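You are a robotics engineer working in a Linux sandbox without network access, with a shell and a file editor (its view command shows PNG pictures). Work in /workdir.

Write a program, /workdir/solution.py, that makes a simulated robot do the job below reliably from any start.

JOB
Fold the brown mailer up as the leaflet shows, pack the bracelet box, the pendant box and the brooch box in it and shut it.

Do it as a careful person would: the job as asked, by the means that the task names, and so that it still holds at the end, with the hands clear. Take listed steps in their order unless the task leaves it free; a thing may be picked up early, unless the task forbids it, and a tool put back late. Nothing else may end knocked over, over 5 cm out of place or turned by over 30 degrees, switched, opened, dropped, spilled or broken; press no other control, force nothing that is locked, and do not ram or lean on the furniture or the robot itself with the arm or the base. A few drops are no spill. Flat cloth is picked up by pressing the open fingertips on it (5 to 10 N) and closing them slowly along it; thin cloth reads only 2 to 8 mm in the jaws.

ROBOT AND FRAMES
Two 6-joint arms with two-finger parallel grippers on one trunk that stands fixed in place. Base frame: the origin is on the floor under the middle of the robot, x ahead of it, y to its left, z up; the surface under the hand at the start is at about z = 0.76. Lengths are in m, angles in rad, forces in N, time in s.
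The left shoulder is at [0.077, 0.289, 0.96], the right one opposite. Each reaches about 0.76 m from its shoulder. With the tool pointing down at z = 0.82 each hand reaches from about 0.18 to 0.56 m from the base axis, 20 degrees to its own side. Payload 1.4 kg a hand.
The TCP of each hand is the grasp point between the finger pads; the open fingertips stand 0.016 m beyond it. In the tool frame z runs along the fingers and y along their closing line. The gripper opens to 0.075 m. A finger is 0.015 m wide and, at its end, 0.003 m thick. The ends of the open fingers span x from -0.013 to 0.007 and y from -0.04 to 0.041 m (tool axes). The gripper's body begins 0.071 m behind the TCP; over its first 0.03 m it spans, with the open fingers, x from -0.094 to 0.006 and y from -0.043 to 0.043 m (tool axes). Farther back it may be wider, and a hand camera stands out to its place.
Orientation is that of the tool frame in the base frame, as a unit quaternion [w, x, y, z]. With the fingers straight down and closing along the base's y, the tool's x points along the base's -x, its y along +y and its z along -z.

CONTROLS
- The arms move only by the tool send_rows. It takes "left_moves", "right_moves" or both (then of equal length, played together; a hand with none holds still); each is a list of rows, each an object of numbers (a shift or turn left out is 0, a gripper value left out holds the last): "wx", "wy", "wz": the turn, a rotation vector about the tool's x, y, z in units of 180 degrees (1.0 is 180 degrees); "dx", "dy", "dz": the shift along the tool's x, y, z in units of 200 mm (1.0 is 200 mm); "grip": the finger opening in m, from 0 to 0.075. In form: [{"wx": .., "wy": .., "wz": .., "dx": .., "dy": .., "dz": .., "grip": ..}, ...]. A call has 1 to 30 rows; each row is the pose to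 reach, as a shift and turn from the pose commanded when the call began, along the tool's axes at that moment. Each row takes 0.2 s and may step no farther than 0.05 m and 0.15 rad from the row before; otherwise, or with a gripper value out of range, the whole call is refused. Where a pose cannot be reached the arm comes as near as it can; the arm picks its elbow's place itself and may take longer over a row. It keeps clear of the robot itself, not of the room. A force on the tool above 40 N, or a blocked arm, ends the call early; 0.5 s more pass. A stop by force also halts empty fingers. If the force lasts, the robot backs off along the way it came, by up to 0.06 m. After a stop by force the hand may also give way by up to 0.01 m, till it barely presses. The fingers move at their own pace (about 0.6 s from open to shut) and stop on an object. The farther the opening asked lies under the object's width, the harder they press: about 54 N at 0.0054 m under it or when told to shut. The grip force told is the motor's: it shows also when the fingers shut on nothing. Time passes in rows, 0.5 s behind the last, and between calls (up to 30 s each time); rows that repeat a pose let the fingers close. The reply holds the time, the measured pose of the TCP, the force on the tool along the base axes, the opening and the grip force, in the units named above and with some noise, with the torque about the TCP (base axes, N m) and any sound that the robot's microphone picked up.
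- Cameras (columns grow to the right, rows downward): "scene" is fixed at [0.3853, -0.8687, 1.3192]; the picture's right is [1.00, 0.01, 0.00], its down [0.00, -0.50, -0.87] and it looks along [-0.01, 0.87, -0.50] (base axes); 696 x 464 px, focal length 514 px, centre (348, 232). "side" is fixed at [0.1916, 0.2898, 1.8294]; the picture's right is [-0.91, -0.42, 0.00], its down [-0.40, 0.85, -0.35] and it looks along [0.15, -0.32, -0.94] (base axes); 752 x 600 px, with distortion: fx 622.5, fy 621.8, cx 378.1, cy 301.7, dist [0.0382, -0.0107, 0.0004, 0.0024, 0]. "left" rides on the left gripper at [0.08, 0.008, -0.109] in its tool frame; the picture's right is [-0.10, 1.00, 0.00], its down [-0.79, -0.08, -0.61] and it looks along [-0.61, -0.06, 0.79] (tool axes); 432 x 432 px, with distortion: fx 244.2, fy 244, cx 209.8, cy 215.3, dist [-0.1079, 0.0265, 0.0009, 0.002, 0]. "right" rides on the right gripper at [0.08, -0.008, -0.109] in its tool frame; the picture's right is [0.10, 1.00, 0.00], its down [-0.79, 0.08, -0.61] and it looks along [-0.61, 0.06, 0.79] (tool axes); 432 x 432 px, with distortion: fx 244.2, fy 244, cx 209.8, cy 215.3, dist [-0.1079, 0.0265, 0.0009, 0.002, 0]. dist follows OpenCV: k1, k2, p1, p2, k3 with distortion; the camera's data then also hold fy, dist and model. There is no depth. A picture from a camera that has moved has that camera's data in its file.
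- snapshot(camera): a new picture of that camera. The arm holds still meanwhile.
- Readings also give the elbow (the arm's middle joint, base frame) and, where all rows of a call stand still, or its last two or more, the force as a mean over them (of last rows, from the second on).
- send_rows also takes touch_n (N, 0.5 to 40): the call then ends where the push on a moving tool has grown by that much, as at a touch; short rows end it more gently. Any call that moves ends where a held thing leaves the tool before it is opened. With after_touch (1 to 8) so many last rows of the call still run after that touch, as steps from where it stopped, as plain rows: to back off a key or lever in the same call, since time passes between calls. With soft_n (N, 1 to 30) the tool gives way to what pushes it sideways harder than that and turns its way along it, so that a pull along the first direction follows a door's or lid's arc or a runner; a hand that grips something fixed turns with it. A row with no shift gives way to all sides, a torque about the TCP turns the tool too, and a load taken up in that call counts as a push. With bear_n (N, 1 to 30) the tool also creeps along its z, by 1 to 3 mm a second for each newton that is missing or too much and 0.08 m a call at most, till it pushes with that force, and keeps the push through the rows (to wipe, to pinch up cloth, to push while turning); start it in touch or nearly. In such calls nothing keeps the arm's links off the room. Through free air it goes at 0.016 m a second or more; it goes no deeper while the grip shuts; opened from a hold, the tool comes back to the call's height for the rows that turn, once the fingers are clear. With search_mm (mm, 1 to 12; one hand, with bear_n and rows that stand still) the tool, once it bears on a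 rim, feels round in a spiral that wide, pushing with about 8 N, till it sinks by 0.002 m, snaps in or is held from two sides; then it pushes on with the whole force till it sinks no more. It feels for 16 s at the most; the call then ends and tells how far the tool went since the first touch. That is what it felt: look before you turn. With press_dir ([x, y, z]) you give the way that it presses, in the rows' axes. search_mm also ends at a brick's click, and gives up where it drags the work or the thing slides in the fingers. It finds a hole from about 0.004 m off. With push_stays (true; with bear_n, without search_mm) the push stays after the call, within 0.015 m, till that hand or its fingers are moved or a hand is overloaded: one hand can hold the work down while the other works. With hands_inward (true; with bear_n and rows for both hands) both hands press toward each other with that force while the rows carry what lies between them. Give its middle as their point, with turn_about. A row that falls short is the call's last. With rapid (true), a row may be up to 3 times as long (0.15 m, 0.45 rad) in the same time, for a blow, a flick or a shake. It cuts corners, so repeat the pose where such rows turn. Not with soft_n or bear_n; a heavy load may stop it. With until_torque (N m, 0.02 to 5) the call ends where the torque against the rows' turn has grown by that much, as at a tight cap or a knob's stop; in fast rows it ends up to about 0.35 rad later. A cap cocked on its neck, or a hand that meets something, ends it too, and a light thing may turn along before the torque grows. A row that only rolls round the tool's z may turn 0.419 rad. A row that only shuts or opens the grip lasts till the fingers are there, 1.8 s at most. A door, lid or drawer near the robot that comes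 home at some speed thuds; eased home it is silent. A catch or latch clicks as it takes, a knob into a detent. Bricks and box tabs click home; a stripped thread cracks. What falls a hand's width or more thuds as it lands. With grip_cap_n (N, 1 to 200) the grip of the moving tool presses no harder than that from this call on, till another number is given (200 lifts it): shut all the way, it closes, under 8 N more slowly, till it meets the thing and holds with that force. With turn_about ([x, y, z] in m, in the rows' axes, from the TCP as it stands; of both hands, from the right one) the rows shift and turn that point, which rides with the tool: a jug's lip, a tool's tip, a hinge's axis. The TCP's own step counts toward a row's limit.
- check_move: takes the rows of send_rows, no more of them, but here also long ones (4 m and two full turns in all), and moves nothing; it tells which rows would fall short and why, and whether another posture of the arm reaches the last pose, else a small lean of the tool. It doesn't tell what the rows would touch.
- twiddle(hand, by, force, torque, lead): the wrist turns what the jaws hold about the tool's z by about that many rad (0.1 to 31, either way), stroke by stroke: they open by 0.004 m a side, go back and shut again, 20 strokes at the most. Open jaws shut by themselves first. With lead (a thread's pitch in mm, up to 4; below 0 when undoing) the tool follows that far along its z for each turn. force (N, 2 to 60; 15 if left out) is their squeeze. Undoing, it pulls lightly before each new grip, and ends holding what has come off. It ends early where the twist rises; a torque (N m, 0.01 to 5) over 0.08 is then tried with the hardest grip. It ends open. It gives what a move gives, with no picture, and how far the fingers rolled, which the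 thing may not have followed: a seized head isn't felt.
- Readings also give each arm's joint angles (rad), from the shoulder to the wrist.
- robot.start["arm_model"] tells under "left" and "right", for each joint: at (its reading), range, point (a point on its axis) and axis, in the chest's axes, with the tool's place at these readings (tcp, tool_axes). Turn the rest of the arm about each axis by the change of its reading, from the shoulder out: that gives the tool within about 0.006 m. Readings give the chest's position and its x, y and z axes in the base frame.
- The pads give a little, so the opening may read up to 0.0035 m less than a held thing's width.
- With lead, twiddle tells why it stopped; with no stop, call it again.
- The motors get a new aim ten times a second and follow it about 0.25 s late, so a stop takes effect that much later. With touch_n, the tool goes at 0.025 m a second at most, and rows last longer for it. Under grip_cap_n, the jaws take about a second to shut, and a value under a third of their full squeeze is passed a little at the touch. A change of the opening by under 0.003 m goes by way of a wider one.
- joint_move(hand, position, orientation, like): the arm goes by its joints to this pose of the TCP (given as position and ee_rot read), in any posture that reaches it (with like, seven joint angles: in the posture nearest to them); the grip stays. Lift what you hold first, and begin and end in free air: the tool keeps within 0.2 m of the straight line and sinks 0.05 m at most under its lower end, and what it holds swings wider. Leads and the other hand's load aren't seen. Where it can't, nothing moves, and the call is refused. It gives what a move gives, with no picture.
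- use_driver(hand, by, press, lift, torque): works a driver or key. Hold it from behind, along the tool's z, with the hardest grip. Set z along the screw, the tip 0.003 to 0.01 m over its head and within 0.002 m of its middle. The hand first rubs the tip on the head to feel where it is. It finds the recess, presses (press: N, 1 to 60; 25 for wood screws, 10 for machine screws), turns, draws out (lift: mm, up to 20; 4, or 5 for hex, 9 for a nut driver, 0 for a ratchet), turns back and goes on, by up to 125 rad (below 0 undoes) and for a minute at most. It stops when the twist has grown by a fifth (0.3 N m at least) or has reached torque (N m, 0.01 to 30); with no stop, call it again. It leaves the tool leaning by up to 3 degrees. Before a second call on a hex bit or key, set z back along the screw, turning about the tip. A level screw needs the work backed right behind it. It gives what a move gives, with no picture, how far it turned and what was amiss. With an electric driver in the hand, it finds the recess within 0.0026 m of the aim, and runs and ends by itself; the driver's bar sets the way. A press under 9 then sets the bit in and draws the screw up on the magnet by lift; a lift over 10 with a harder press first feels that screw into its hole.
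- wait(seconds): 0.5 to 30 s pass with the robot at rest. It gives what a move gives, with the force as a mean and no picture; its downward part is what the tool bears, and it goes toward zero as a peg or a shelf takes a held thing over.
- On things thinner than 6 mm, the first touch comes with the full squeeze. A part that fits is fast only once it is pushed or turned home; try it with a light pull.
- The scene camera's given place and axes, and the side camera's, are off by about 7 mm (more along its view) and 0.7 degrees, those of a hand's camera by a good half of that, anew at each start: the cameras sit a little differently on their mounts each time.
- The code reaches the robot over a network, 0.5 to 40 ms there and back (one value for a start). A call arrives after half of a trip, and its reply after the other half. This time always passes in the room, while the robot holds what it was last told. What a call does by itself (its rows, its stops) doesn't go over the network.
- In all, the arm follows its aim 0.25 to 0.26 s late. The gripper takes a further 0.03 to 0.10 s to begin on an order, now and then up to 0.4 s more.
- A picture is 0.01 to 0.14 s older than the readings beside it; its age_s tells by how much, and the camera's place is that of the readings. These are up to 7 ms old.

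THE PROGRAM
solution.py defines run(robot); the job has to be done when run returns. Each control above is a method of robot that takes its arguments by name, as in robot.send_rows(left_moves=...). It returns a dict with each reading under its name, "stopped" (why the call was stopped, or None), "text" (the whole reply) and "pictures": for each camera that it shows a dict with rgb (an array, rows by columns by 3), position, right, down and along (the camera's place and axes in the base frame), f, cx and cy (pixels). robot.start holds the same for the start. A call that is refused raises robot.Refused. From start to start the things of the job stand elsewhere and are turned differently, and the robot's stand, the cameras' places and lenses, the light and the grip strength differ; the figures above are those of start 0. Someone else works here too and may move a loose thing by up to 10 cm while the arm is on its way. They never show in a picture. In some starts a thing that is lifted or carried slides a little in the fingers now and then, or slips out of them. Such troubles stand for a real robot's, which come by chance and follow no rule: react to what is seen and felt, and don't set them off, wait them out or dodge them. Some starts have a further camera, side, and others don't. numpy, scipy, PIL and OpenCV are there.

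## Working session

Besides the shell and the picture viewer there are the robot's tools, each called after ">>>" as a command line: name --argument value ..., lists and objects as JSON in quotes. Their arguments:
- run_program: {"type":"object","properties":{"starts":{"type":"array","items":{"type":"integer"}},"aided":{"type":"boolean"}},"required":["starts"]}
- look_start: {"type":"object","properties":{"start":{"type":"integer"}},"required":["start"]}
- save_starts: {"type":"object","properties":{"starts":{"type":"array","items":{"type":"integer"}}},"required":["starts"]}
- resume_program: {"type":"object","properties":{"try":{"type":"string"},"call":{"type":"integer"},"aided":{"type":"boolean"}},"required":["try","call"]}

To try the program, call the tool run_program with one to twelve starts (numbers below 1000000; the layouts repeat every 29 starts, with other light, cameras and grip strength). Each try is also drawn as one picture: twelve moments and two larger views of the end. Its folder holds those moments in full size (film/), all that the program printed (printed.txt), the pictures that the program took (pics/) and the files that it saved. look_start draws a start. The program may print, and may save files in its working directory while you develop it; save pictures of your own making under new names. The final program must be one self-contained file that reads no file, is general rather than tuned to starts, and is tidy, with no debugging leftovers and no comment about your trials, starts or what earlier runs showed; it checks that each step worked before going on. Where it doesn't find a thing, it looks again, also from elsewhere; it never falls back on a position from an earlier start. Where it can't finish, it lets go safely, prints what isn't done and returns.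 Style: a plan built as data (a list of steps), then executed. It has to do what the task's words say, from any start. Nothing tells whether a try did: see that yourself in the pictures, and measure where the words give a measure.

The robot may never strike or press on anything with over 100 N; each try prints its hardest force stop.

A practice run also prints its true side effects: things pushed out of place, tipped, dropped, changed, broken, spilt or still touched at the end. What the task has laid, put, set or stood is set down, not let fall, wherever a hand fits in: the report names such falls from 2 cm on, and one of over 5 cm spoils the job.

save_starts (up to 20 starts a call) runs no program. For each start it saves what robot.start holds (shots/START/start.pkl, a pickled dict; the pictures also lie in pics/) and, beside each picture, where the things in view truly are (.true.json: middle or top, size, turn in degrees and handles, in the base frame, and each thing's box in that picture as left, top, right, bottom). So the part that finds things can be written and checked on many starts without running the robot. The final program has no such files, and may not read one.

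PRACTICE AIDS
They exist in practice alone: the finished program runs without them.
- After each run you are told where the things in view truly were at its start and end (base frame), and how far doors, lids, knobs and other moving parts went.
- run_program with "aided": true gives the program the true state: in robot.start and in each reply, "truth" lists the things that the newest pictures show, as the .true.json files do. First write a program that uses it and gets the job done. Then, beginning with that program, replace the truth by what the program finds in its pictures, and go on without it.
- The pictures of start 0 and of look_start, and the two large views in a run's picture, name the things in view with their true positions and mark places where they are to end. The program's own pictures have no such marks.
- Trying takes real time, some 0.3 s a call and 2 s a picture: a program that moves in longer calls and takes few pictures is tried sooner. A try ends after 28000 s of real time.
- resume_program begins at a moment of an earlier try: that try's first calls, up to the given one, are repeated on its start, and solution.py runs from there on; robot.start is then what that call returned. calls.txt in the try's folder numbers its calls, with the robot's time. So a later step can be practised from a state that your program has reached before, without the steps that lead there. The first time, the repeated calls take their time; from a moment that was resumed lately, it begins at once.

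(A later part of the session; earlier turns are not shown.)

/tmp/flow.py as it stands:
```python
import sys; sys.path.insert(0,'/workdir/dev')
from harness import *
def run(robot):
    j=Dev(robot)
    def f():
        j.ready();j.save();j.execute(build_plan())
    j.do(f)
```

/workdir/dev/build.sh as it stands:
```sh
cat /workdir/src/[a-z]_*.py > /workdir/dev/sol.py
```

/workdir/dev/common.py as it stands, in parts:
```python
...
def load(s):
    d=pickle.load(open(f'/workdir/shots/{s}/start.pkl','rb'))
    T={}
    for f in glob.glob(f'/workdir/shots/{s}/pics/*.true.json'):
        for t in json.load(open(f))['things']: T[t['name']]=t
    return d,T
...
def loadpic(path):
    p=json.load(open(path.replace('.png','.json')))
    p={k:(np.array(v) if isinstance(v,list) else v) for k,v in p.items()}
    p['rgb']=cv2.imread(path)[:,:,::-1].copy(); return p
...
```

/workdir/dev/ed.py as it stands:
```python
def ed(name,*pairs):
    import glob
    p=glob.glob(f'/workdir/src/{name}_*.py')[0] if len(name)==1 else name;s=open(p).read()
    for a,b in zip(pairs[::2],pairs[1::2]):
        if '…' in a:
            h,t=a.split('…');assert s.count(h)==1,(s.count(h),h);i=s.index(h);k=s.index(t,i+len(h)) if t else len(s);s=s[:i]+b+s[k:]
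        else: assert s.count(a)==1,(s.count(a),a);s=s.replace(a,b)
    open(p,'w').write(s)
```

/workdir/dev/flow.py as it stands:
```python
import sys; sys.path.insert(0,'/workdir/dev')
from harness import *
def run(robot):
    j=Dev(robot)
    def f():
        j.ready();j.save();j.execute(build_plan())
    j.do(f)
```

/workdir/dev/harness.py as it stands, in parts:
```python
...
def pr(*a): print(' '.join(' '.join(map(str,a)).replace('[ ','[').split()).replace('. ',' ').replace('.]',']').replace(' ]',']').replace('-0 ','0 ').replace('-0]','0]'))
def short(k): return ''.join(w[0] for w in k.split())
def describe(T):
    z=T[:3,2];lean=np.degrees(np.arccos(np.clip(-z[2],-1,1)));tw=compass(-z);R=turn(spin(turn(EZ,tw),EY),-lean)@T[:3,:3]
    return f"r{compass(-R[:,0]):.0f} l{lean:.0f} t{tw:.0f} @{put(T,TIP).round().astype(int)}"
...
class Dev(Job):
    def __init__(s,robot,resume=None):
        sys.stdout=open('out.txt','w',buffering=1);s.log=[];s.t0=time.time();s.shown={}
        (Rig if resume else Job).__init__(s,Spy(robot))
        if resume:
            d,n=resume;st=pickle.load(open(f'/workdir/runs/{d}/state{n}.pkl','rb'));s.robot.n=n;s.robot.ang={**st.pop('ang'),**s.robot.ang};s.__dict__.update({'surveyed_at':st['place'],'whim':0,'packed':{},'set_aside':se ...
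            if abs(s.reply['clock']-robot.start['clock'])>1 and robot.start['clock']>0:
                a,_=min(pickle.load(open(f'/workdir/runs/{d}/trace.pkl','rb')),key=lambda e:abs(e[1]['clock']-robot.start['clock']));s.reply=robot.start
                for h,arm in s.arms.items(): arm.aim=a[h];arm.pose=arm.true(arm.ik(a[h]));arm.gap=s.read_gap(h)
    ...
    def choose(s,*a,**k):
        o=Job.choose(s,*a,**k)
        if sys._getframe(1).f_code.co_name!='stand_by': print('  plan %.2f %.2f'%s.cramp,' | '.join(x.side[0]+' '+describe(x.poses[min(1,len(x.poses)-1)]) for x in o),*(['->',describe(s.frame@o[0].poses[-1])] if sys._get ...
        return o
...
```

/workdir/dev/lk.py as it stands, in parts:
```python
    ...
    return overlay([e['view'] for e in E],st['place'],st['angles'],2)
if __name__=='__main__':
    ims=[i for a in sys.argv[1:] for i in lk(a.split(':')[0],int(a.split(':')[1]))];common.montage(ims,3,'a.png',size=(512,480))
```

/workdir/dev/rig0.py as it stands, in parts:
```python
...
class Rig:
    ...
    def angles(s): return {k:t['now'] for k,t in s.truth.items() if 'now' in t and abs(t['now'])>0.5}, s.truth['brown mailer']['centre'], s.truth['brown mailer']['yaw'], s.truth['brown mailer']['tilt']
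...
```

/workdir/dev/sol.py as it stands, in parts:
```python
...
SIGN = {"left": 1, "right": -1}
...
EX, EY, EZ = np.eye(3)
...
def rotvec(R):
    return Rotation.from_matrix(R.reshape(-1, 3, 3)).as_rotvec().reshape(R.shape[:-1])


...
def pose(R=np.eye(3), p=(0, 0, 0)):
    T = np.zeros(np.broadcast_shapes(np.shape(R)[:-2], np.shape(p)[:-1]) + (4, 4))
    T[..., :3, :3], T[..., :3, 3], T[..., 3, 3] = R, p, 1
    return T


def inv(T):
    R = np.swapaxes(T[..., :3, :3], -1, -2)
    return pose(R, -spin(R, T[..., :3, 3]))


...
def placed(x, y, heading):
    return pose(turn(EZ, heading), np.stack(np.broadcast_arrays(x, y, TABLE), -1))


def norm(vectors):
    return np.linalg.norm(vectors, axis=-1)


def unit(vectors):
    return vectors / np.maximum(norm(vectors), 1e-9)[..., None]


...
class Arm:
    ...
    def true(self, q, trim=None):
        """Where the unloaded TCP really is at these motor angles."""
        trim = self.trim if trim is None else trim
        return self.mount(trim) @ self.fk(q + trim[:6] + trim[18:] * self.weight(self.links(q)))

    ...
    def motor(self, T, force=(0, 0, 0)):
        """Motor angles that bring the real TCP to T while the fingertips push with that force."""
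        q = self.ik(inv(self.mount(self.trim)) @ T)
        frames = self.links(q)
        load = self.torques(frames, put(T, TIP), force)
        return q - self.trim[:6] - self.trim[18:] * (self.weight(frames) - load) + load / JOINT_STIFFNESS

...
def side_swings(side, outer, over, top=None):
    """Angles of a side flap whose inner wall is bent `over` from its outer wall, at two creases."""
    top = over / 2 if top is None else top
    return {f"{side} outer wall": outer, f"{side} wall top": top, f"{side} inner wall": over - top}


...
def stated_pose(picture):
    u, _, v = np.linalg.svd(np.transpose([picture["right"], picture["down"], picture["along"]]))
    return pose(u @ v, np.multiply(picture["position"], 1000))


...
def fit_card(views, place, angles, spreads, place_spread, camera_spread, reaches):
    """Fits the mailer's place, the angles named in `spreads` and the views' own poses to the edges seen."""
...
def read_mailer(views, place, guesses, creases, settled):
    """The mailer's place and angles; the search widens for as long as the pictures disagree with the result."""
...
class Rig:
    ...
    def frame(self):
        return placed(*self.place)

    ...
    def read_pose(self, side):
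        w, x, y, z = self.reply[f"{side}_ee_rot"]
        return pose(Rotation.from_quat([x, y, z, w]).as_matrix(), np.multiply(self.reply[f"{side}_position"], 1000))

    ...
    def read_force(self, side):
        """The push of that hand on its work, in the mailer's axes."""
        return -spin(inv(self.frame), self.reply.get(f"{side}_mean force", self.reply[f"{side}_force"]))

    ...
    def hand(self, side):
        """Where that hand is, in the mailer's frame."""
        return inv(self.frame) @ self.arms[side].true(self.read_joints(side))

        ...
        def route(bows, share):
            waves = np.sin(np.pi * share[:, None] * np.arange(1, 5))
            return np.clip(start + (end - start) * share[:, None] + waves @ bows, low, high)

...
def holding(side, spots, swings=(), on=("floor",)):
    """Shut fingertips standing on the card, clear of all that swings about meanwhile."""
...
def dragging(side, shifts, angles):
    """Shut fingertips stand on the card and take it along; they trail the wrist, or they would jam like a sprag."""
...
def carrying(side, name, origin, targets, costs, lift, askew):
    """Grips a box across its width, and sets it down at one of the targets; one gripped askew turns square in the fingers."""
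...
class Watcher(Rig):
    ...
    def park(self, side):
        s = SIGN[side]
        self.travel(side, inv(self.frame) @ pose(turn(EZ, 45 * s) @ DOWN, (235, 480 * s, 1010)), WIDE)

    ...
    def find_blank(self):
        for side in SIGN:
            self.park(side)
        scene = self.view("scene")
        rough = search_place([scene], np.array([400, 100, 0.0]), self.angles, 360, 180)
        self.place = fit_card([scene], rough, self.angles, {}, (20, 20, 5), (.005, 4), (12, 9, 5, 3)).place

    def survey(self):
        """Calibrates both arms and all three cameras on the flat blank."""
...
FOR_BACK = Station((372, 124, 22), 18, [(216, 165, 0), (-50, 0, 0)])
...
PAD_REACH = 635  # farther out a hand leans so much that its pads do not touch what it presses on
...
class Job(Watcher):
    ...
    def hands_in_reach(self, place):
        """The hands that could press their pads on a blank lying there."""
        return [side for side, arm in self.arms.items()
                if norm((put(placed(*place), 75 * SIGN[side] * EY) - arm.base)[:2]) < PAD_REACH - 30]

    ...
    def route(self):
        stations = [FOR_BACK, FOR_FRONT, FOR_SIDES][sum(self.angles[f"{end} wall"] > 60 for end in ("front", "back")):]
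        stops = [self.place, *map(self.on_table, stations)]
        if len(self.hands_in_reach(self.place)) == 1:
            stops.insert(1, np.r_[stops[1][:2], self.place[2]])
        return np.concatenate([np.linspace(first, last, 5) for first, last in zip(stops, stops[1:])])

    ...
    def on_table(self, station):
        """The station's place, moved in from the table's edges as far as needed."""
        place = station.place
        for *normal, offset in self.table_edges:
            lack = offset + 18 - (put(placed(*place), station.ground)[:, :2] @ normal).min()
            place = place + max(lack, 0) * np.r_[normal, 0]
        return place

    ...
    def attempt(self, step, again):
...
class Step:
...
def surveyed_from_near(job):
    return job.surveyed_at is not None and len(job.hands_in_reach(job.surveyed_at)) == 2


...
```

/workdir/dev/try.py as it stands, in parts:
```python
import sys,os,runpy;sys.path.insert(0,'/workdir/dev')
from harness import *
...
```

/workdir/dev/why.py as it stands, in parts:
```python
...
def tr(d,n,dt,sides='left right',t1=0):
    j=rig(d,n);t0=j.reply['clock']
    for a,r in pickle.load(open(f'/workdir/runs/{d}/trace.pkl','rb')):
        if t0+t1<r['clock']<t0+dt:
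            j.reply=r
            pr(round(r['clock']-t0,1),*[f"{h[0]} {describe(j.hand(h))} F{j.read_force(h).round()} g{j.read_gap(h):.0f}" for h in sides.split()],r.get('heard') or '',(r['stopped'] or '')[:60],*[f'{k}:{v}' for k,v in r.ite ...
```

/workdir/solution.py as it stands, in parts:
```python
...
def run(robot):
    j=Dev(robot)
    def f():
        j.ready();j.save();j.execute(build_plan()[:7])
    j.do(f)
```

View /workdir/tmp/a.png

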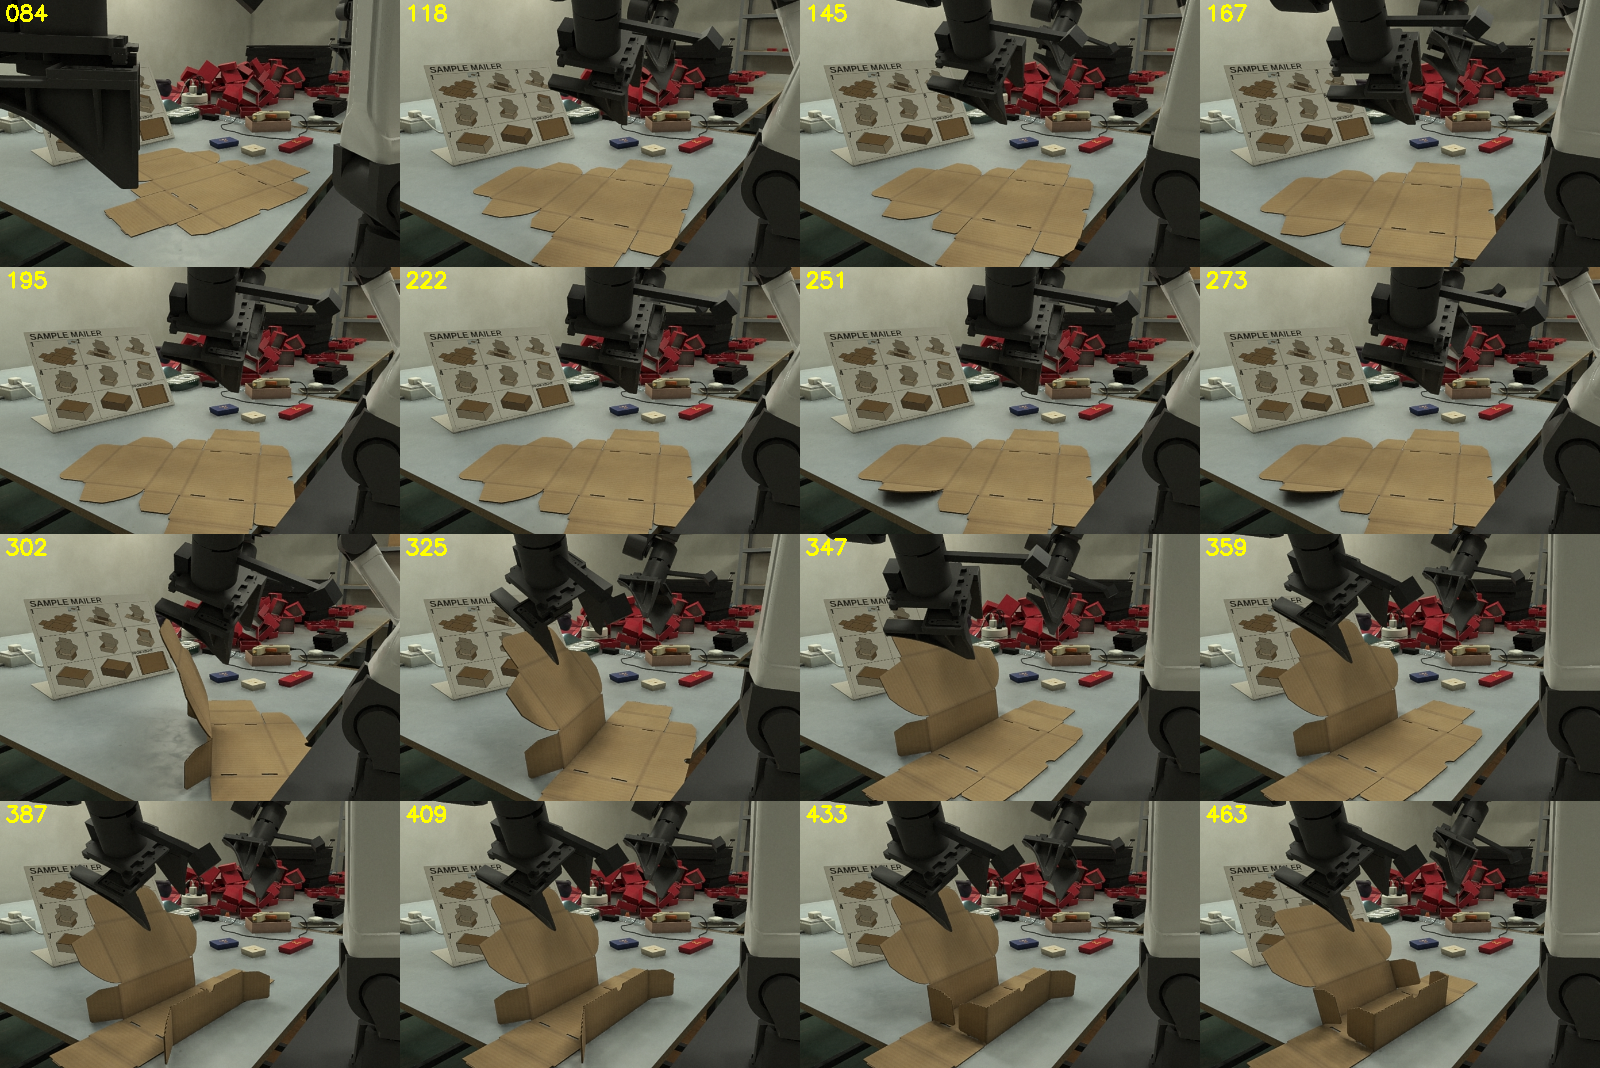

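```bash
cd /workdir; sed -n '/^class Arm/,$p' src/a_geom.py; sed -n '/^TRIM/,/^$/p' src/a_geom.py; sed -n '/^def calibrate/,/^def [a-z_]*(/p' src/c_vision.py; cat dev/common.py | head -30; ls runs/091_start587/pics | head -12; cat runs/091_start587/pics/007_left.json 2>/dev/null | head -c 600
```

```text
class Arm:
    """One arm: its kinematics, its calibration and what it was last told."""

    def __init__(self, side):
        self.side = side
        self.base = np.array([60, 300 * SIGN[side], 960.0])
        self.trim = TRIM_MEAN.copy()
        self.camera = self.aim = self.pose = self.force = None
        self.gap = WIDE

    def links(self, q):
        steps = about(JOINT_AXES, JOINT_POINTS, np.degrees(q))
        frames = [pose(p=self.base)]
        for j in range(6):
            frames.append(frames[-1] @ steps[..., j, :, :])
        return np.stack(frames[1:], -3)

    def fk(self, q):
        return self.links(q)[..., 5, :, :] @ TCP_AT_ZERO

    def ik(self, T):
        """Joint angles for a TCP pose; beyond the arm's length the elbow comes out past its limit."""
        y, z = T[..., :3, 1], T[..., :3, 2]
        wrist = put(T, WRIST) - self.base
        swing = np.arctan2(wrist[..., 1], wrist[..., 0])
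        c, s = np.cos(swing), np.sin(swing)
        bend = np.arcsin(np.clip(c * z[..., 1] - s * z[..., 0], -1, 1))
        pitch = np.arctan2(-c * z[..., 0] - s * z[..., 1], -z[..., 2]) + np.pi / 2
        out = np.hypot(wrist[..., 0], wrist[..., 1]) - 20 - 74 * np.cos(pitch)
        up = wrist[..., 2] + 74 * np.sin(pitch)
        a, b, d = 264, np.hypot(245, 60), np.hypot(out, up)
        shoulder = np.arctan2(out, up) - np.arccos(np.clip((a * a + d * d - b * b) / (2 * a * d), -1, 1))
        elbow = np.arctan2(245, -60) - np.arccos(np.clip((a * a + b * b - d * d) / (2 * a * b), -1, 1))
        elbow = elbow - 0.1 * np.clip(d - (a + b - 2), 0, 5)
        before = rot(swing[..., None] * EZ) @ rot(pitch[..., None] * EY) @ rot(bend[..., None] * EZ)
        across = spin(np.swapaxes(before, -1, -2), y)
        roll = np.arctan2(across[..., 2], across[..., 1])
        return np.stack([swing, shoulder, elbow, pitch - shoulder - elbow, bend, roll], -1)

    @staticmethod
    def torques(frames, point, force):
        lever = point[..., None, :] - put(frames, JOINT_POINTS)
        return (np.cross(spin(frames, JOINT_AXES), lever) * np.asarray(force)[..., None, :]).sum(-1) / 1000

    def weight(self, frames):
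        return sum(self.torques(frames, put(frames[..., k, :, :], centre), -9.81 * mass * EZ) * (np.arange(6) <= k)
                   for k, mass, centre in LINK_MASSES)

    def mount(self, trim):
        return pose(p=self.base) @ nudge(trim[12:18]) @ pose(p=-self.base)

    def true(self, q, trim=None):
        """Where the unloaded TCP really is at these motor angles."""
        trim = self.trim if trim is None else trim
        return self.mount(trim) @ self.fk(q + trim[:6] + trim[18:] * self.weight(self.links(q)))

    def eye(self, q, trim=None):
        trim = self.trim if trim is None else trim
        return self.true(q, trim) @ self.camera @ nudge(trim[6:12])

    def motor(self, T, force=(0, 0, 0)):
        """Motor angles that bring the real TCP to T while the fingertips push with that force."""
        q = self.ik(inv(self.mount(self.trim)) @ T)
        frames = self.links(q)
        load = self.torques(frames, put(T, TIP), force)
        return q - self.trim[:6] - self.trim[18:] * (self.weight(frames) - load) + load / JOINT_STIFFNESS

    def balls(self, T, gap):
        both = np.tile([1, -1], len(FINGER_BALLS))
        local = np.zeros(np.shape(gap) + (FINGERS + len(HAND_BALLS), 3))
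        local[...] = np.r_[np.repeat(FINGER_BALLS[:, :3], 2, 0), HAND_BALLS[:, :3]]
        local[..., :FINGERS, 1] = (local[..., :FINGERS, 1] + np.asarray(gap)[..., None] / 2) * both
        frames = self.links(self.ik(T))[..., [b[0] for b in LINK_BALLS], :, :]
        return np.concatenate([put(T[..., None, :, :], local), put(frames, [b[1] for b in LINK_BALLS])], -2)


def joint_room(q):
    return np.minimum(q - JOINT_LOW, JOINT_HIGH - q).min(-1)


TRIM_MEAN = np.r_[0, .012, 0, 0, 0, 0, [0] * 6, 0, -.024, 0, 0, 0, -3, 0, .0008, .0005, .008, .015, 0]
TRIM_SPREAD = np.r_[.01, .012, .01, .05, .03, .05, [.005] * 3, [4] * 3, .004, .01, 0, 15, 5, 4,
                    0, .0003, .0003, .004, .002, 0]

def calibrate(arms, views, place, reaches):
    """Fits the arms' trims to hand pictures of the flat blank; gives the blank's place and each picture's miss."""
    flat, sets = dict.fromkeys(PANELS, 0.0), []
    for arm in arms:
        own = [view for view in views if view.camera == arm.side]
        for view in own:
            view.pose = arm.eye(view.joints)
        fits = [fit_card([view], place, flat, {}, [1e-3] * 3, (.05, 12), reaches) for view in own]
        good = [(view, fit) for view, fit in zip(own, fits) if fit.agreement > .55 and fit.support > 50]
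        if len(good) < 7:
            raise Failed(f"the {arm.side} camera does not see the blank well")
        expected = own[0].project(APEXES, arm.camera)[0]
        sets.append((arm, own[0], np.array([view.joints for view, _ in good]),
                     inv(np.array([view.pose for view, _ in good])) @ placed(*place),
                     np.array([np.linalg.cholesky(fit.sharpness * 6 / fit.support + 1e-9 * np.eye(6)) for _, fit in good]),
                     np.median([[find_fingertip(view, pixel) for pixel in expected] for view in own], 0)))

    def misses(x):
        for (arm, view, joints, seen_from, weights, tips), trim in zip(sets, x[3:].reshape(len(sets), -1)):
            trim = TRIM_MEAN + TRIM_SPREAD * trim
            off = seen_from @ inv(placed(*place + x[:3])) @ arm.eye(joints, trim)
            yield (np.einsum("na,nab->nb", np.c_[rotvec(off[:, :3, :3]), off[:, :3, 3]], weights),
                   view.project(APEXES, arm.camera @ nudge(trim[6:12]))[0] - tips)

    x = least_squares(lambda x: np.concatenate([part.ravel() for pair in misses(x) for part in pair] + [.3 * x[3:]]),
                      np.zeros(3 + len(sets) * len(TRIM_MEAN)), loss="soft_l1", max_nfev=25, x_scale="jac").x
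    for (arm, *_), trim in zip(sets, x[3:].reshape(len(sets), -1)):
        arm.trim = TRIM_MEAN + TRIM_SPREAD * trim
    return place + x[:3], np.concatenate([norm(poses) for poses, _ in misses(x)])


import pickle, json, glob, numpy as np, cv2
def load(s):
    d=pickle.load(open(f'/workdir/shots/{s}/start.pkl','rb'))
    T={}
    for f in glob.glob(f'/workdir/shots/{s}/pics/*.true.json'):
        for t in json.load(open(f))['things']: T[t['name']]=t
    return d,T
def true_pose(T):
    """mailer x,y,heading from all listed parts"""
    c=np.array(T['brown mailer']['centre'][:2]); th=np.radians(T['brown mailer']['yaw']+90)
    return c[0],c[1],th
def proj(p,X):
    R=np.array([p['right'],p['down'],p['along']]); Y=(X-np.array(p['position']))@R.T
    x=Y[...,0]/Y[...,2]; y=Y[...,1]/Y[...,2]
    k=p.get('dist',np.zeros(5)); r=x*x+y*y; a=1+k[0]*r+k[1]*r*r+k[4]*r**3
    xd=x*a+2*k[2]*x*y+k[3]*(r+2*x*x); yd=y*a+k[2]*(r+2*y*y)+2*k[3]*x*y
    return np.stack([p['f']*xd+p['cx'],p.get('fy',p['f'])*yd+p['cy']],-1)
def loadpic(path):
    p=json.load(open(path.replace('.png','.json')))
    p={k:(np.array(v) if isinstance(v,list) else v) for k,v in p.items()}
    p['rgb']=cv2.imread(path)[:,:,::-1].copy(); return p
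def montage(ims,cols,path,labels=None,size=None):
    out=[]
    for i,a in enumerate(ims):
        a=np.ascontiguousarray(a)
        if size: a=cv2.resize(a,size,interpolation=cv2.INTER_AREA if size[0]<a.shape[1] else cv2.INTER_CUBIC)
        else: a=a.copy()
        if labels: cv2.putText(a,str(labels[i]),(4,16),0,0.55,(255,255,0),2)
        out.append(a)
    H=max(a.shape[0] for a in out);W=max(a.shape[1] for a in out)
000_left.json
000_left.png
000_right.json
000_right.png
000_scene.json
000_scene.png
000_side.json
000_side.png
004_scene.json
004_scene.png
007_left.json
007_left.png
{"position": [0.3787, 0.1338, 0.9655], "right": [-0.1963, 0.807, -0.5571], "down": [0.5266, 0.566, 0.6344], "along": [0.8272, -0.1689, -0.5359], "f": 244.2, "cx": 209.8, "cy": 215.3, "fy": 244.0, "dist": [-0.1079, 0.0265, 0.0009, 0.002, 0], "model": "radial", "age_s": 0.107}
```

```bash
cd /workdir/dev; cat > recal.py <<'E'
import sys; sys.path.insert(0,'/workdir/dev')
from why import *
import glob
def recal(run):
    P=f'/workdir/runs/{run}/pics/'; n=int(run.split('start')[1])
    st=dict(common.load(n%29)[0]); cam0={s:st['pictures'][s] for s in SIGN}
    pics={c:common.loadpic(P+f'000_{c}.png') for c in ('scene','left','right')}
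    st['pictures']={c:({**pics[c],**{k:cam0[c][k] for k in('position','right','down','along')}} if c in SIGN else pics[c]) for c in pics}
    Q={c:sorted(glob.glob(P+f'*_{c}.png'))[1:] for c in pics}
    class R:
        start=st
        def snapshot(s,camera): return {'pictures':{camera:common.loadpic(Q[camera].pop(0))}}
    class J(Job):
        def travel(s,side,goal,gap,rest=0):
            a=s.arms[side];a.pose=s.frame@goal;a.aim=a.fk(a.motor(a.pose));s.put(side,a.aim)
        def put(s,side,T):
            x,y,z,w=Rotation.from_matrix(T[:3,:3]).as_quat();s.reply={**s.reply,f'{side}_position':T[:3,3]/1000,f'{side}_ee_rot':[w,x,y,z]}
        def view_of(s,c,p):
            if c in SIGN and hasattr(s,'go'): s.put(c,stated_pose(p)@inv(s.arms[c].camera))
            return Job.view_of(s,c,p)
        def note(s,t,*a): pr(t)
    j=J(R());j.go=1;j.find_blank();pr('found',j.place);j.survey();pr(j.place,j.table_edges.round(2).tolist())
    for h in SIGN: pr(h,(j.arms[h].trim-TRIM_MEAN)/(TRIM_SPREAD+1e-9))
    return j
if __name__=='__main__':
    for r in sys.argv[1:]: recal(r)
E
(python3 recal.py 091_start587 > /tmp/r1.txt 2>&1 &  python3 recal.py 092_start587 > /tmp/r2.txt 2>&1; wait); cat /tmp/r1.txt /tmp/r2.txt
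```

```text
found [425.3 23.2 -18.6]
misses [0.2 0.2 0.3 0.3 0.3 0.3 0.3 0.3 0.3 0.4 0.4 0.4 0.4 0.5 0.5 0.5 0.5 0.5 0.5 0.5 0.5 0.6 0.6 0.6 0.6 0.6 0.7 0.7 0.8 1] scene 0.94
[428.3 28.2 -19] [[1.0, 0.0, 239.62], [0.0, -1.0, -342.76]]
left [0.5 -1.1 -0.4 -0.5 -1.7 0.9 -0.1 1.2 -1.7 1.3 1 -1.9 -0.5 0.8 0 0.2 -0.4 -0.1 0 0.7 0.2 -0.5 -0.3 0]
right [-0.4 -0.1 -0.8 -0.2 -1.1 -0.2 0 0.7 0.3 0.2 -0.1 1 0.7 0.5 0 -0.2 0.4 0.7 0 0.5 0 -0.2 -0.4 0]
found [425.3 23.2 -18.6]
misses [0.2 0.2 0.3 0.3 0.3 0.4 0.4 0.4 0.4 0.4 0.4 0.5 0.5 0.5 0.5 0.6 0.6 0.6 0.6 0.6 0.6 0.6 0.6 0.7 0.7 0.7 0.8 0.9 1 1.2] scene 0.94
[427.9 28.2 -19] [[1.0, 0.0, 239.27], [-0.02, -1.0, -350.69]]
left [0.4 -1.1 -0.2 -0.5 -1.7 0.9 -0.1 1.3 -1.7 1.3 1 -1.9 -0.5 0.8 0 0.2 -0.3 0 0 0.7 0.1 -0.4 -0.2 0]
right [-0.3 -0.3 -0.8 -0.2 -1.1 -0.2 -0.1 0.6 0.3 0.2 -0.1 1.1 0.4 0.5 0 -0.2 0.3 0.5 0 0.4 0.1 -0.1 -0.7 0]
```

```bash
cd /workdir/dev; cat > /tmp/q2.py <<'E'
import sys; sys.path.insert(0,'/workdir/dev')
from recal import *
run='091_start587';j=recal(run);P=f'/workdir/runs/{run}/pics/'
pickle.dump({k:v for k,v in j.__dict__.items() if k not in('robot',)},open('/tmp/j587.pkl','wb'))
print(j.on_table(FOR_BACK),j.on_table(FOR_FRONT),j.on_table(FOR_SIDES))
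for n,guess,A in [(118,(396,81,12),{}),(145,None,{}),(167,(372,100,22),{}),(195,None,{}),(222,None,{}),(251,None,{'left lid wing':28}),(273,None,{}),(302,None,{'back wall':90,'lid':-15,'left back ear':-40,'right back ear':-40}),(325,(400,130,5),{}),(347,(424,140,-3),{}),(359,None,{})]:
    V=[j.view_of(c,common.loadpic(P+f'{n-2+i:03d}_{c}.png')) for i,c in enumerate(('left','right','scene'))]
    if guess: j.place=np.array(guess,float)
    j.angles.update(A)
    f=read_mailer(V,j.place,(j.angles,j.angles),tuple(A),set());j.place,j.angles=f.place,f.angles
    pr(n,f.place,'%.2f'%f.agreement,*[f'{short(k)}={v:.0f}' for k,v in f.angles.items() if abs(v)>3])
E
python3 /tmp/q2.py
```

```text
found [425.3 23.2 -18.6]
misses [0.2 0.2 0.3 0.3 0.3 0.3 0.3 0.3 0.3 0.4 0.4 0.4 0.4 0.5 0.5 0.5 0.5 0.5 0.5 0.5 0.5 0.6 0.6 0.6 0.6 0.6 0.7 0.7 0.8 1] scene 0.94
[428.3 28.2 -19] [[1.0, 0.0, 239.62], [0.0, -1.0, -342.76]]
left [0.5 -1.1 -0.4 -0.5 -1.7 0.9 -0.1 1.2 -1.7 1.3 1 -1.9 -0.5 0.8 0 0.2 -0.4 -0.1 0 0.7 0.2 -0.5 -0.3 0]
right [-0.4 -0.1 -0.8 -0.2 -1.1 -0.2 0 0.7 0.3 0.2 -0.1 1 0.7 0.5 0 -0.2 0.4 0.7 0 0.5 0 -0.2 -0.4 0]
[372.   90.9  22. ] [424. 140.  -3.] [424.   63.8  -3. ]
118 [396.9 77.4 11.8] 0.98
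145 [393.8 78.6 13.2] 0.98
167 [376.9 93.9 22.3] 0.95
195 [377.8 94.5 22.2] 0.95
222 [378.6 95 22.3] 0.95
251 [379.7 96 22.4] 0.94 llw=18
273 [378.1 95.7 22.4] 0.95 llw=18
302 [334.9 101.7 35.1] 0.95 bw=91 l=-26 lbe=-45 rbe=-45
325 [369.5 135.7 12.5] 0.93 bw=83 l=-32 lbe=-45 rbe=-46
347 [426.6 142.1 -3.7] 0.96 bw=83 l=-30 lbe=-45 rbe=-45
359 [426.9 143.9 -3.8] 0.96 bw=83 l=-30 lbe=-45 rbe=-45
```

```bash
cd /workdir/dev; cat > /tmp/q3.py <<'E'
import sys; sys.path.insert(0,'/workdir/dev')
from recal import *
j=rig('092_start587',117);j.__dict__.update(pickle.load(open('/tmp/j587.pkl','rb')))
for run,n,pl in [('091_start587',195,(376.9,93.9,22.3)),('091_start587',222,(377.8,94.5,22.2)),('091_start587',359,(426.6,142.1,-3.7))]+[('092_start587',int(sorted(glob.glob('/workdir/runs/092_start587/pics/*scene.png'))[6][-13:-10]),(376,90,21.4))]:
    j.place=np.array(pl)
    for i,c in enumerate(SIGN):
        p=common.loadpic(f'/workdir/runs/{run}/pics/{n-2+i:03d}_{c}.png');a=j.arms[c]
        pr(run,n,c,describe(inv(j.frame)@a.true(a.ik(stated_pose(p)@inv(a.camera)))))
E
python3 /tmp/q3.py
```

```text
091_start587 195 left r0 l37 t103 @[-39 159 243]
091_start587 195 right r0 l38 t-105 @[-43 -162 241]
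091_start587 222 left r0 l37 t103 @[-38 158 241]
091_start587 222 right r0 l39 t-105 @[-44 -164 240]
091_start587 359 left r0 l38 t120 @[-76 145 238]
091_start587 359 right r0 l37 t-103 @[-43 -162 233]
092_start587 171 left r0 l38 t105 @[-39 161 244]
092_start587 171 right r0 l38 t-105 @[-43 -161 241]
```

```bash
cd /workdir; cat > dev/tm.py <<'E'
import sys
d='/workdir/runs/%s/'%sys.argv[1]
calls=[l.split() for l in open(d+'calls.txt')]
looks=[i for i in range(2,len(calls)) if all(calls[i-k][3]=='snapshot' for k in range(3))]
prev=75
for i in looks[:int(sys.argv[2])]:
    print(calls[i][0],calls[i][1],' '.join((f"{float(calls[k][1])-float(calls[k-1][1]):.1f}"+{'send_rows':'','wait':'w','joint_move':'J','snapshot':'s'}[calls[k][3]]) for k in range(prev+1,i-2)));prev=i
E
python3 dev/tm.py 092_start587 9; echo; python3 dev/tm.py 091_start603 7; cd dev; python3 - <<'E'
from why import *
tr('092_start587',117,32)
E
```

```text
96 161.7 7.2 1.5 1.1 1.2 1.1 1.1 1.1 1.3 2.2 1.5 1.1 1.1 5.5 1.8 1.1 4.0 2.8
117 197.2 7.6 1.5 1.1 1.1 1.1 1.1 1.1 2.6 1.5 1.1 1.1 1.1 1.2 2.9 1.5 1.1 3.9 2.9
144 245.7 4.9 1.5 1.1 1.2 1.1 2.3 1.3 3.1 1.5 1.1 1.1 1.1 1.1 1.7 3.4 2.5 0.7 3.2 3.1 1.9 1.9 1.2 2.8 3.7
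170 302.8 5.2 3.3 1.5 1.1 1.1 1.6 1.9 2.0 4.7 2.4 1.3 2.1 1.3 1.4 1.1 1.1 5.5w 5.3 3.1 1.2 1.1 3.9 3.9
188 336.6 8.2 1.5 1.1 1.2 1.3 2.3 1.5 1.2 1.1 1.1 4.1 1.3 1.1 3.9 2.8
220 401.1 5.0 1.5 1.1 1.1 1.1 1.6 1.5 1.1 3.8 1.5 1.2 1.1 1.1 2.3 4.1 3.3 3.2 3.5 1.9 1.2 1.1 1.1 1.1 5.5w 3.4 1.5 1.1 3.8 3.7
243 454.5 6.5 1.5 1.1 1.1 1.3 1.2 4.0 4.9 4.5w 2.2 1.9 2.7 4.7 4.5w 2.2 1.7 1.1 1.2 2.2 2.8
267 507.1 6.2 1.5 1.1 1.1 1.1 1.1 1.2 3.2 4.9 4.5w 2.3 1.5 2.7 4.7 4.5w 2.1 1.6 0.9 1.1 2.9 2.3

95 160.1 1.6 1.1 1.3 1.2 3.1 1.6 1.1 1.2 1.1 1.1 1.2 3.9 1.4 1.1 2.7 3.9
126 214.7 4.3 1.6 1.1 1.2 1.1 1.2 1.1 1.1 1.2 2.5 1.6 1.3 1.1 3.1 1.5 1.2 1.1 1.2 1.7 3.2 2.5 3.3 3.2 1.9 2.4 1.3 2.9 3.6
156 276.9 4.5 3.5 1.6 1.1 1.2 1.1 1.1 1.2 1.5 1.3 2.0 1.5 5.3 2.3 1.4 2.1 1.4 1.3 1.1 1.2 5.5w 5.4 3.1 1.3 1.2 3.5 4.3
178 314.7 6.7 1.5 1.2 1.1 1.2 1.1 1.1 3.4 1.5 1.2 1.1 1.2 1.1 1.1 4.2 1.3 1.2 2.8 3.7
207 377.4 4.8 1.6 1.1 1.2 1.1 1.7 1.8 3.8 1.6 1.1 1.2 2.3 4.1 3.5 3.5 3.6 1.9 1.2 1.3 1.1 5.6w 3.3 1.8 1.1 3.7 3.6
228 411.6 7.7 1.5 1.1 1.2 1.3 1.8 1.5 1.2 1.1 1.1 1.2 1.1 1.2 1.9 1.6 1.1 4.2 2.3
253 467.4 7.5 1.5 1.2 1.1 1.2 1.1 1.2 1.1 3.2 4.9 4.6w 2.3 1.6 1.5 4.7 4.6w 2.2 1.7 1.2 1.1 2.3 3.8
4.9 l r1 l38 t106 @[-48 162 241] F[0 -1 1] g75 r r-90 l28 t-160 @[153 -5 36] F[-2 0 1] g0
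6.4 l r1 l38 t106 @[-48 162 241] F[0 0 0] g75 r r-90 l28 t-160 @[168 1 11] F[1 0 0] g0
7.5 l r1 l38 t106 @[-48 162 241] F[0 -1 0] g75 r r-90 l28 t-160 @[169 1 6] F[0 0 0] g0
8.7 l r1 l38 t106 @[-48 162 241] F[0 -1 0] g75 r r-90 l28 t-160 @[169 1 5] F[0 0 -1] g0
9.8 l r1 l38 t106 @[-48 162 241] F[0 0 0] g75 r r-90 l28 t-160 @[169 0 4] F[3 1 -2] g0
12.1 l r1 l38 t106 @[-47 162 241] F[0 0 0] g75 r r-90 l27 t-160 @[165 -1 -2] F[ 2 1 -16] g0
13.4 l r1 l38 t106 @[-47 162 241] F[0 0 0] g75 r r-90 l27 t-160 @[164 0 -3] F[ 1 2 -18] g0
16.5 l r0 l6 t90 @[217 140 40] F[1 -1 0] g50 r r-90 l27 t-160 @[164 0 -3] F[ 1 3 -17] g0
18.0 l r0 l6 t91 @[217 140 10] F[1 0 0] g50 r r-90 l27 t-160 @[164 0 -3] F[ 1 2 -19] g0
19.1 l r0 l6 t90 @[217 139 4] F[0 0 -1] g50 r r-90 l27 t-160 @[164 0 -3] F[ 1 2 -18] g0
20.2 l r0 l6 t90 @[216 140 2] F[0 0 0] g50 r r-90 l27 t-160 @[164 0 -3] F[ 1 2 -18] g0
21.3 l r0 l6 t89 @[216 140 1] F[1 -1 -1] g50 r r-90 l27 t-160 @[164 0 -3] F[ 0 2 -18] g0
22.4 l r0 l6 t89 @[216 140 1] F[-2 0 -6] g50 r r-90 l27 t-160 @[164 0 -3] F[ 0 2 -18] g0
24.1 l r0 l6 t91 @[216 131 1] F[-3 -4 -4] g51 r r-90 l27 t-160 @[164 0 -3] F[ 1 2 -18] g0
27.5 l r0 l6 t89 @[215 134 7] F[0 0 0] g50 r r-90 l27 t-160 @[164 0 -3] F[ 1 3 -19] g0
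30.0 l r0 l7 t87 @[216 127 1] F[3 -7 -1] g51 r r-90 l27 t-160 @[164 0 -3] F[ 3 4 -19] g0
30.7 l r0 l7 t88 @[216 128 1] F[-3 -5 -7] g51 r r-90 l27 t-160 @[164 0 -3] F[ 0 3 -18] g0
```

```bash
cd /workdir/dev; cat > /tmp/q4.py <<'E'
import sys; sys.path.insert(0,'/workdir/dev')
from recal import *
run=sys.argv[1];j=recal(run);P=f'/workdir/runs/{run}/pics/'
N=[int(f[-13:-10]) for f in sorted(glob.glob(P+'*scene.png'))][3:]
G={'091_start587':[(396.9,77.4,11.8),(393.8,78.6,13.2),(376.9,93.9,22.3),(377.8,94.5,22.2),(378.6,95,22.3)],'092_start587':[(396,81,12),(376,90,21)]}[run]
N=[n for n in N if os.path.exists(P+f'{n-2:03d}_left.png')]
for n,g in zip(N,G):
    V=[j.view_of(c,common.loadpic(P+f'{n-2+i:03d}_{c}.png')) for i,c in enumerate(('left','right','scene'))]
    pl=fit_card(V[2:],np.array(g,float),j.angles,{},(20,20,5),(1e-5,1e-3),(12,9,5,3,3)).place
    o=[]
    for v in V[:2]:
        p0=v.pose.copy();f=fit_card([v],pl,j.angles,{},[1e-3]*3,(.05,12),(18,12,9,5,3,3));a=j.arms[v.camera]
        T=a.true(v.joints);D=v.pose@inv(p0);o+=[v.camera,'tip',put(D@T,TIP)-put(T,TIP),'rot',np.degrees(rotvec(D[:3,:3]))]
    pr(n,pl,*o)
E
(python3 /tmp/q4.py 091_start587 > /tmp/r1.txt 2>&1 &  python3 /tmp/q4.py 092_start587 > /tmp/r2.txt 2>&1; wait); tail -n +6 /tmp/r1.txt /tmp/r2.txt
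```

```text
==> /tmp/r1.txt <==
118 [396.5 76.5 11.9] left tip [0 -3 0.3] rot [0.3 -0.2 0.1] right tip [-1.6 0.3 -0.3] rot [0.1 0 0.3]
145 [393.5 77.9 13.3] left tip [-0.1 -2.1 0.8] rot [0.4 -0.2 0.3] right tip [-0.8 -0.3 -0.7] rot [0.1 0 0.3]
167 [376.4 93 22.3] left tip [-0.2 -3.1 0.9] rot [0.3 -0.2 0.1] right tip [-1.4 -0.4 -0.7] rot [0.1 0 0.4]
195 [377.8 94 22.3] left tip [0.6 -2.1 0.2] rot [0.3 -0.2 0.2] right tip [-1.6 -0.1 -0.3] rot [0.1 -0.1 0.4]
222 [378.7 94.4 22.4] left tip [0.9 -2 -0.4] rot [0.2 -0.2 0.2] right tip [-1.6 0.1 -0.3] rot [0 0 0.3]

==> /tmp/r2.txt <==
117 [396.1 80.9 12] left tip [0.3 -2.5 0] rot [0.3 -0.2 0.3] right tip [-1.3 0.6 -0.4] rot [0.1 0 0.3]
141 [375.9 90 21.2] left tip [0.6 -2.2 -0.6] rot [0.3 -0.3 0.3] right tip [-1.7 0.3 -0.4] rot [0.1 0 0.4]
```

```bash
cd /workdir/dev; cat > e_tmp.py <<'E'
from ed import ed
ed('e','def dragging(side, shifts, angles):…    poses = shifts @ stand.poses','''def dragging(side, shifts, angles, alone):
    """Shut fingertips stand on the card and take it along; they trail the wrist, or they would jam like a sprag."""
    flap = side_swings(side, 0, 0)
    if alone:
        spots, on = [(0, -75), (-20, -65)], ()
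    elif max(angles[name] for name in flap) >= 8:
        spots, on = [(0, 75), (-20, 65)], ()
    else:
        spots, on = [(-52, 170), (0, 240), (52, 170), (0, 170), (0, 135), (0, 75)], tuple(flap)
        if angles["back wall"] < 8:
            spots, on = spots + [(200, 50), (200, 0)], (*on, "lid")
    stand = holding(side, np.multiply(spots, (1, SIGN[side])), on=(*on, "floor"))
    poses = shifts @ stand.poses''',
'''    start = angles["back wall"], angles["lid"], angles[name]
''','''    start = angles["back wall"], angles["lid"], max(angles[name], 24 - angles["back wall"])
''')
ed('g','''    def hands_in_reach(self, place):…        way /= max''','''    def hands_in_reach(self, place):
        """The hands that could press their pads on a blank lying there."""
        return [side for side, arm in self.arms.items()
                if norm((put(placed(*place), 75 * SIGN[side] * EY) - arm.base)[:2]) < PAD_REACH - 30]

    def within_reach(self, place):
        return len(self.hands_in_reach(place)) == 2

    def nearer(self):
        """Where the blank gets to when one hand draws it towards the other, which it does by the corner that leads."""
        arm = max(self.arms.values(), key=lambda arm: norm(arm.base[:2] - self.place[:2]))
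        way = arm.base[:2] - self.place[:2]
        return self.place + np.r_[unit(way), .14 * SIGN[arm.side]] * max(norm(way) - PAD_REACH + 70, 50)

    def fetch(self, _):
        self.drag(self.nearer())

    def survey_again(self, _):
        self.park("right")
        self.survey()

    def drag(self, goal):
        sides = self.hands_in_reach(self.place) or SIGN
        way = goal - self.place
        way /= max''',
'dragging(side, shifts, self.angles) for','dragging(side, shifts, self.angles, len(sides) == 1) for',
'''        route = self.route()
        return [name''','''        route = self.route() if self.within_reach(self.place) else np.linspace(self.place, self.nearer(), 5)
        return [name''',
'''        if len(self.hands_in_reach(self.place)) == 1:
            stops.insert(1, np.r_[stops[1][:2], self.place[2]])''','''        if not self.within_reach(self.place):
            stops.insert(1, self.nearer())''',
'''        self.set_aside = set()
''','''        self.set_aside = set()
        self.snags = []  # poses in which a hand could not get down to a box
''',
'''            with suppress(Failed):
                return self.choose(carrying(side, name, origin, targets, costs, lift, askew), limit=limit)[0]''',
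'''            stroke = carrying(side, name, origin, targets, costs, lift, askew)
            for snag in self.snags:
                apart = inv(snag) @ self.frame @ stroke.poses[:, 1]
                stroke.cost += 1.5 * (norm(apart[:, :3, 3]) < 35) * (apart[:, 2, 2] > .995)
            with suppress(Failed):
                return self.choose(stroke, limit=limit)[0]''',
'''            if self.hand(side)[2, 3] - goal[2, 3] > slack:
''','''            if self.hand(side)[2, 3] - goal[2, 3] > slack:
                self.snags.append(self.frame @ goal)
''',
'''    def attempt(self, step, again):
        try:''','''    def attempt(self, step, again):
        if again and step.creases:
            self.whim = max(self.whim, .3)
        try:''')
ed('d','if idle - self.read_force(side)[2] > 2.2:','if idle - self.read_force(side)[2] > (3.5 if self.whim else 2.2):')
ed('h','''len(job.hands_in_reach(job.surveyed_at)) == 2''','job.within_reach(job.surveyed_at)',
'''        Step("bring the blank within reach of both hands", Job.survey_again, "", surveyed_from_near, FOR_BACK),
''','''        Step("draw the blank within reach of both hands", Job.fetch, "",
             lambda job: surveyed_from_near(job) or job.within_reach(job.place)),
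        Step("measure the blank from near by", Job.survey_again, "", surveyed_from_near),
''','tries: int = 4','tries: int = 6','FOR_LID, vital=False)]\n    plan += [Step("fold the tuck','FOR_LID,\n                  tries=4, vital=False)]\n    plan += [Step("fold the tuck','"right lid wing"), tries=5)]','"right lid wing"))]')
E
python3 e_tmp.py; cd ..; sed -i "s/'whim':0,/'whim':0,'snags':[],/" dev/harness.py; cp dev/flow.py solution.py; sh dev/build.sh; cat dev/try.py; time python3 dev/try.py 15 s > /tmp/d15.txt; grep -E '##|plan|Trouble|FAIL|==|Error' /tmp/d15.txt | cut -c1-170 | head -60
```

```text
import sys,os,runpy;sys.path.insert(0,'/workdir/dev')
from harness import *
import harness
N=int(sys.argv[1]);os.makedirs(f'/tmp/fake_start{N}',exist_ok=True);os.chdir(f'/tmp/fake_start{N}')
import common;D,TT=common.load(N);PP=np.load('/workdir/dev/poses.npy')[N%29]*[1000,1000,57.296]
class Refused(Exception): pass
class Fake:
    Refused=Refused
    def __init__(s): s.T={h:pose(DOWN,(300,150*SIGN[h],980)) for h in SIGN};s.g={h:.075 for h in SIGN};s.t=0;s.start=D
    def rep(s):
        r={'stopped':None,'clock':s.t,'text':''}
        for h,T in s.T.items():
            x,y,z,w=Rotation.from_matrix(T[:3,:3]).as_quat();r.update({h+'_position':T[:3,3]/1000,h+'_ee_rot':[w,x,y,z],h+'_force':[0,0,0],h+'_opening':max(s.g[h],.002)})
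        return r
    def send_rows(s,**k):
        for h in SIGN:
            if h+'_moves' in k:
                m=k[h+'_moves'][-1];n=len(k[h+'_moves']);s.T[h]=s.T[h]@pose(rot(np.pi*np.array([m['wx'],m['wy'],m['wz']])),200*np.array([m['dx'],m['dy'],m['dz']]));s.g[h]=m['grip']
        s.t+=.5+.2*n;return s.rep()
    def wait(s,seconds): s.t+=seconds;return s.rep()
    def snapshot(s,camera): s.t+=1;return {'pictures':D['pictures']}
def fd(s,side,target,*a): s.move(side,target);return 0
Dev.feel_down=fd;Dev.hand=lambda s,side:inv(s.frame)@s.arms[side].pose;Dev.read_force=lambda s,side:spin(inv(s.frame),s.arms[side].force)
def ready(s):
    s.number=N;s.table_edges=np.array({15:[[.756,.655,324],[.655,-.756,-400]],7:[[1,0,243],[0,-1,-355]],23:[[1,0,243],[0,-1,-350]],14:[[1,0,283],[0,-1,-398]],16:[[1,0,280],[0,-1,-500]]}.get(N,[[1,0,min(PP[0]-125,283)],[0,-1,-PP[1]-295]]),float);s.place=PP;s.gauge=np.eye(4);s.trueboxes(TT);s.bare=(TABLE_GRID[:,0]>260)&(TABLE_GRID[:,1]>-340)&(TABLE_GRID[:,0]<690)&(s.table_room(TABLE_GRID)>5)
    s.surveyed_at=s.place
    if N==15: s.bare=(s.table_room(TABLE_GRID)>5)&(KDTree(np.concatenate([np.linspace(a,b,30) for a,b in [((755,161),(697,89)),((697,89),(668,27)),((668,27),(690,-30)),((690,-30),(803,-106))]])).query(TABLE_GRID[:,:2])[0]>8)&(norm(TABLE_GRID[:,:2]-(810,20))>125)
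    if len(sys.argv)>2:
        for h in SIGN: s.park(h)
        for h in SIGN:
            for g in s.survey_poses(h,15): s.travel(h,g,WIDE)
            s.park(h)
Dev.survey=lambda s:setattr(s,'surveyed_at',s.place);Dev.ready=ready;Dev.spot=lambda *a:True;Dev.holds_box=lambda *a:True;Dev.hear=lambda s,r:s.__dict__.update(reply=r,clicks=Counter(left=2,right=2))
Dev.note=lambda s,t,*a,**k:t[:2]=='##' and print(t)
i0=Dev.__init__
def init(s,robot,*a,**k):
    i0(s,robot,*a,**k)
    for h in SIGN: robot.T[h]=s.arms[h].aim
Dev.__init__=init
out=sys.stdout;f=Fake();runpy.run_path('/workdir/solution.py')['run'](f);sys.stdout=out;print(open('out.txt').read(),'robot time %.0f'%f.t)
Traceback (most recent call last):
  File "/workdir/dev/try.py", line 2, in <module>
    from harness import *
  File "/workdir/dev/harness.py", line 4, in <module>
    import sol
  File "/workdir/dev/sol.py", line 1189
    poses = shifts @ stand.poses    poses = shifts @ stand.poses
                                    ^^^^^
SyntaxError: invalid syntax

real	0m0.081s
user	0m0.064s
sys	0m0.016s
```

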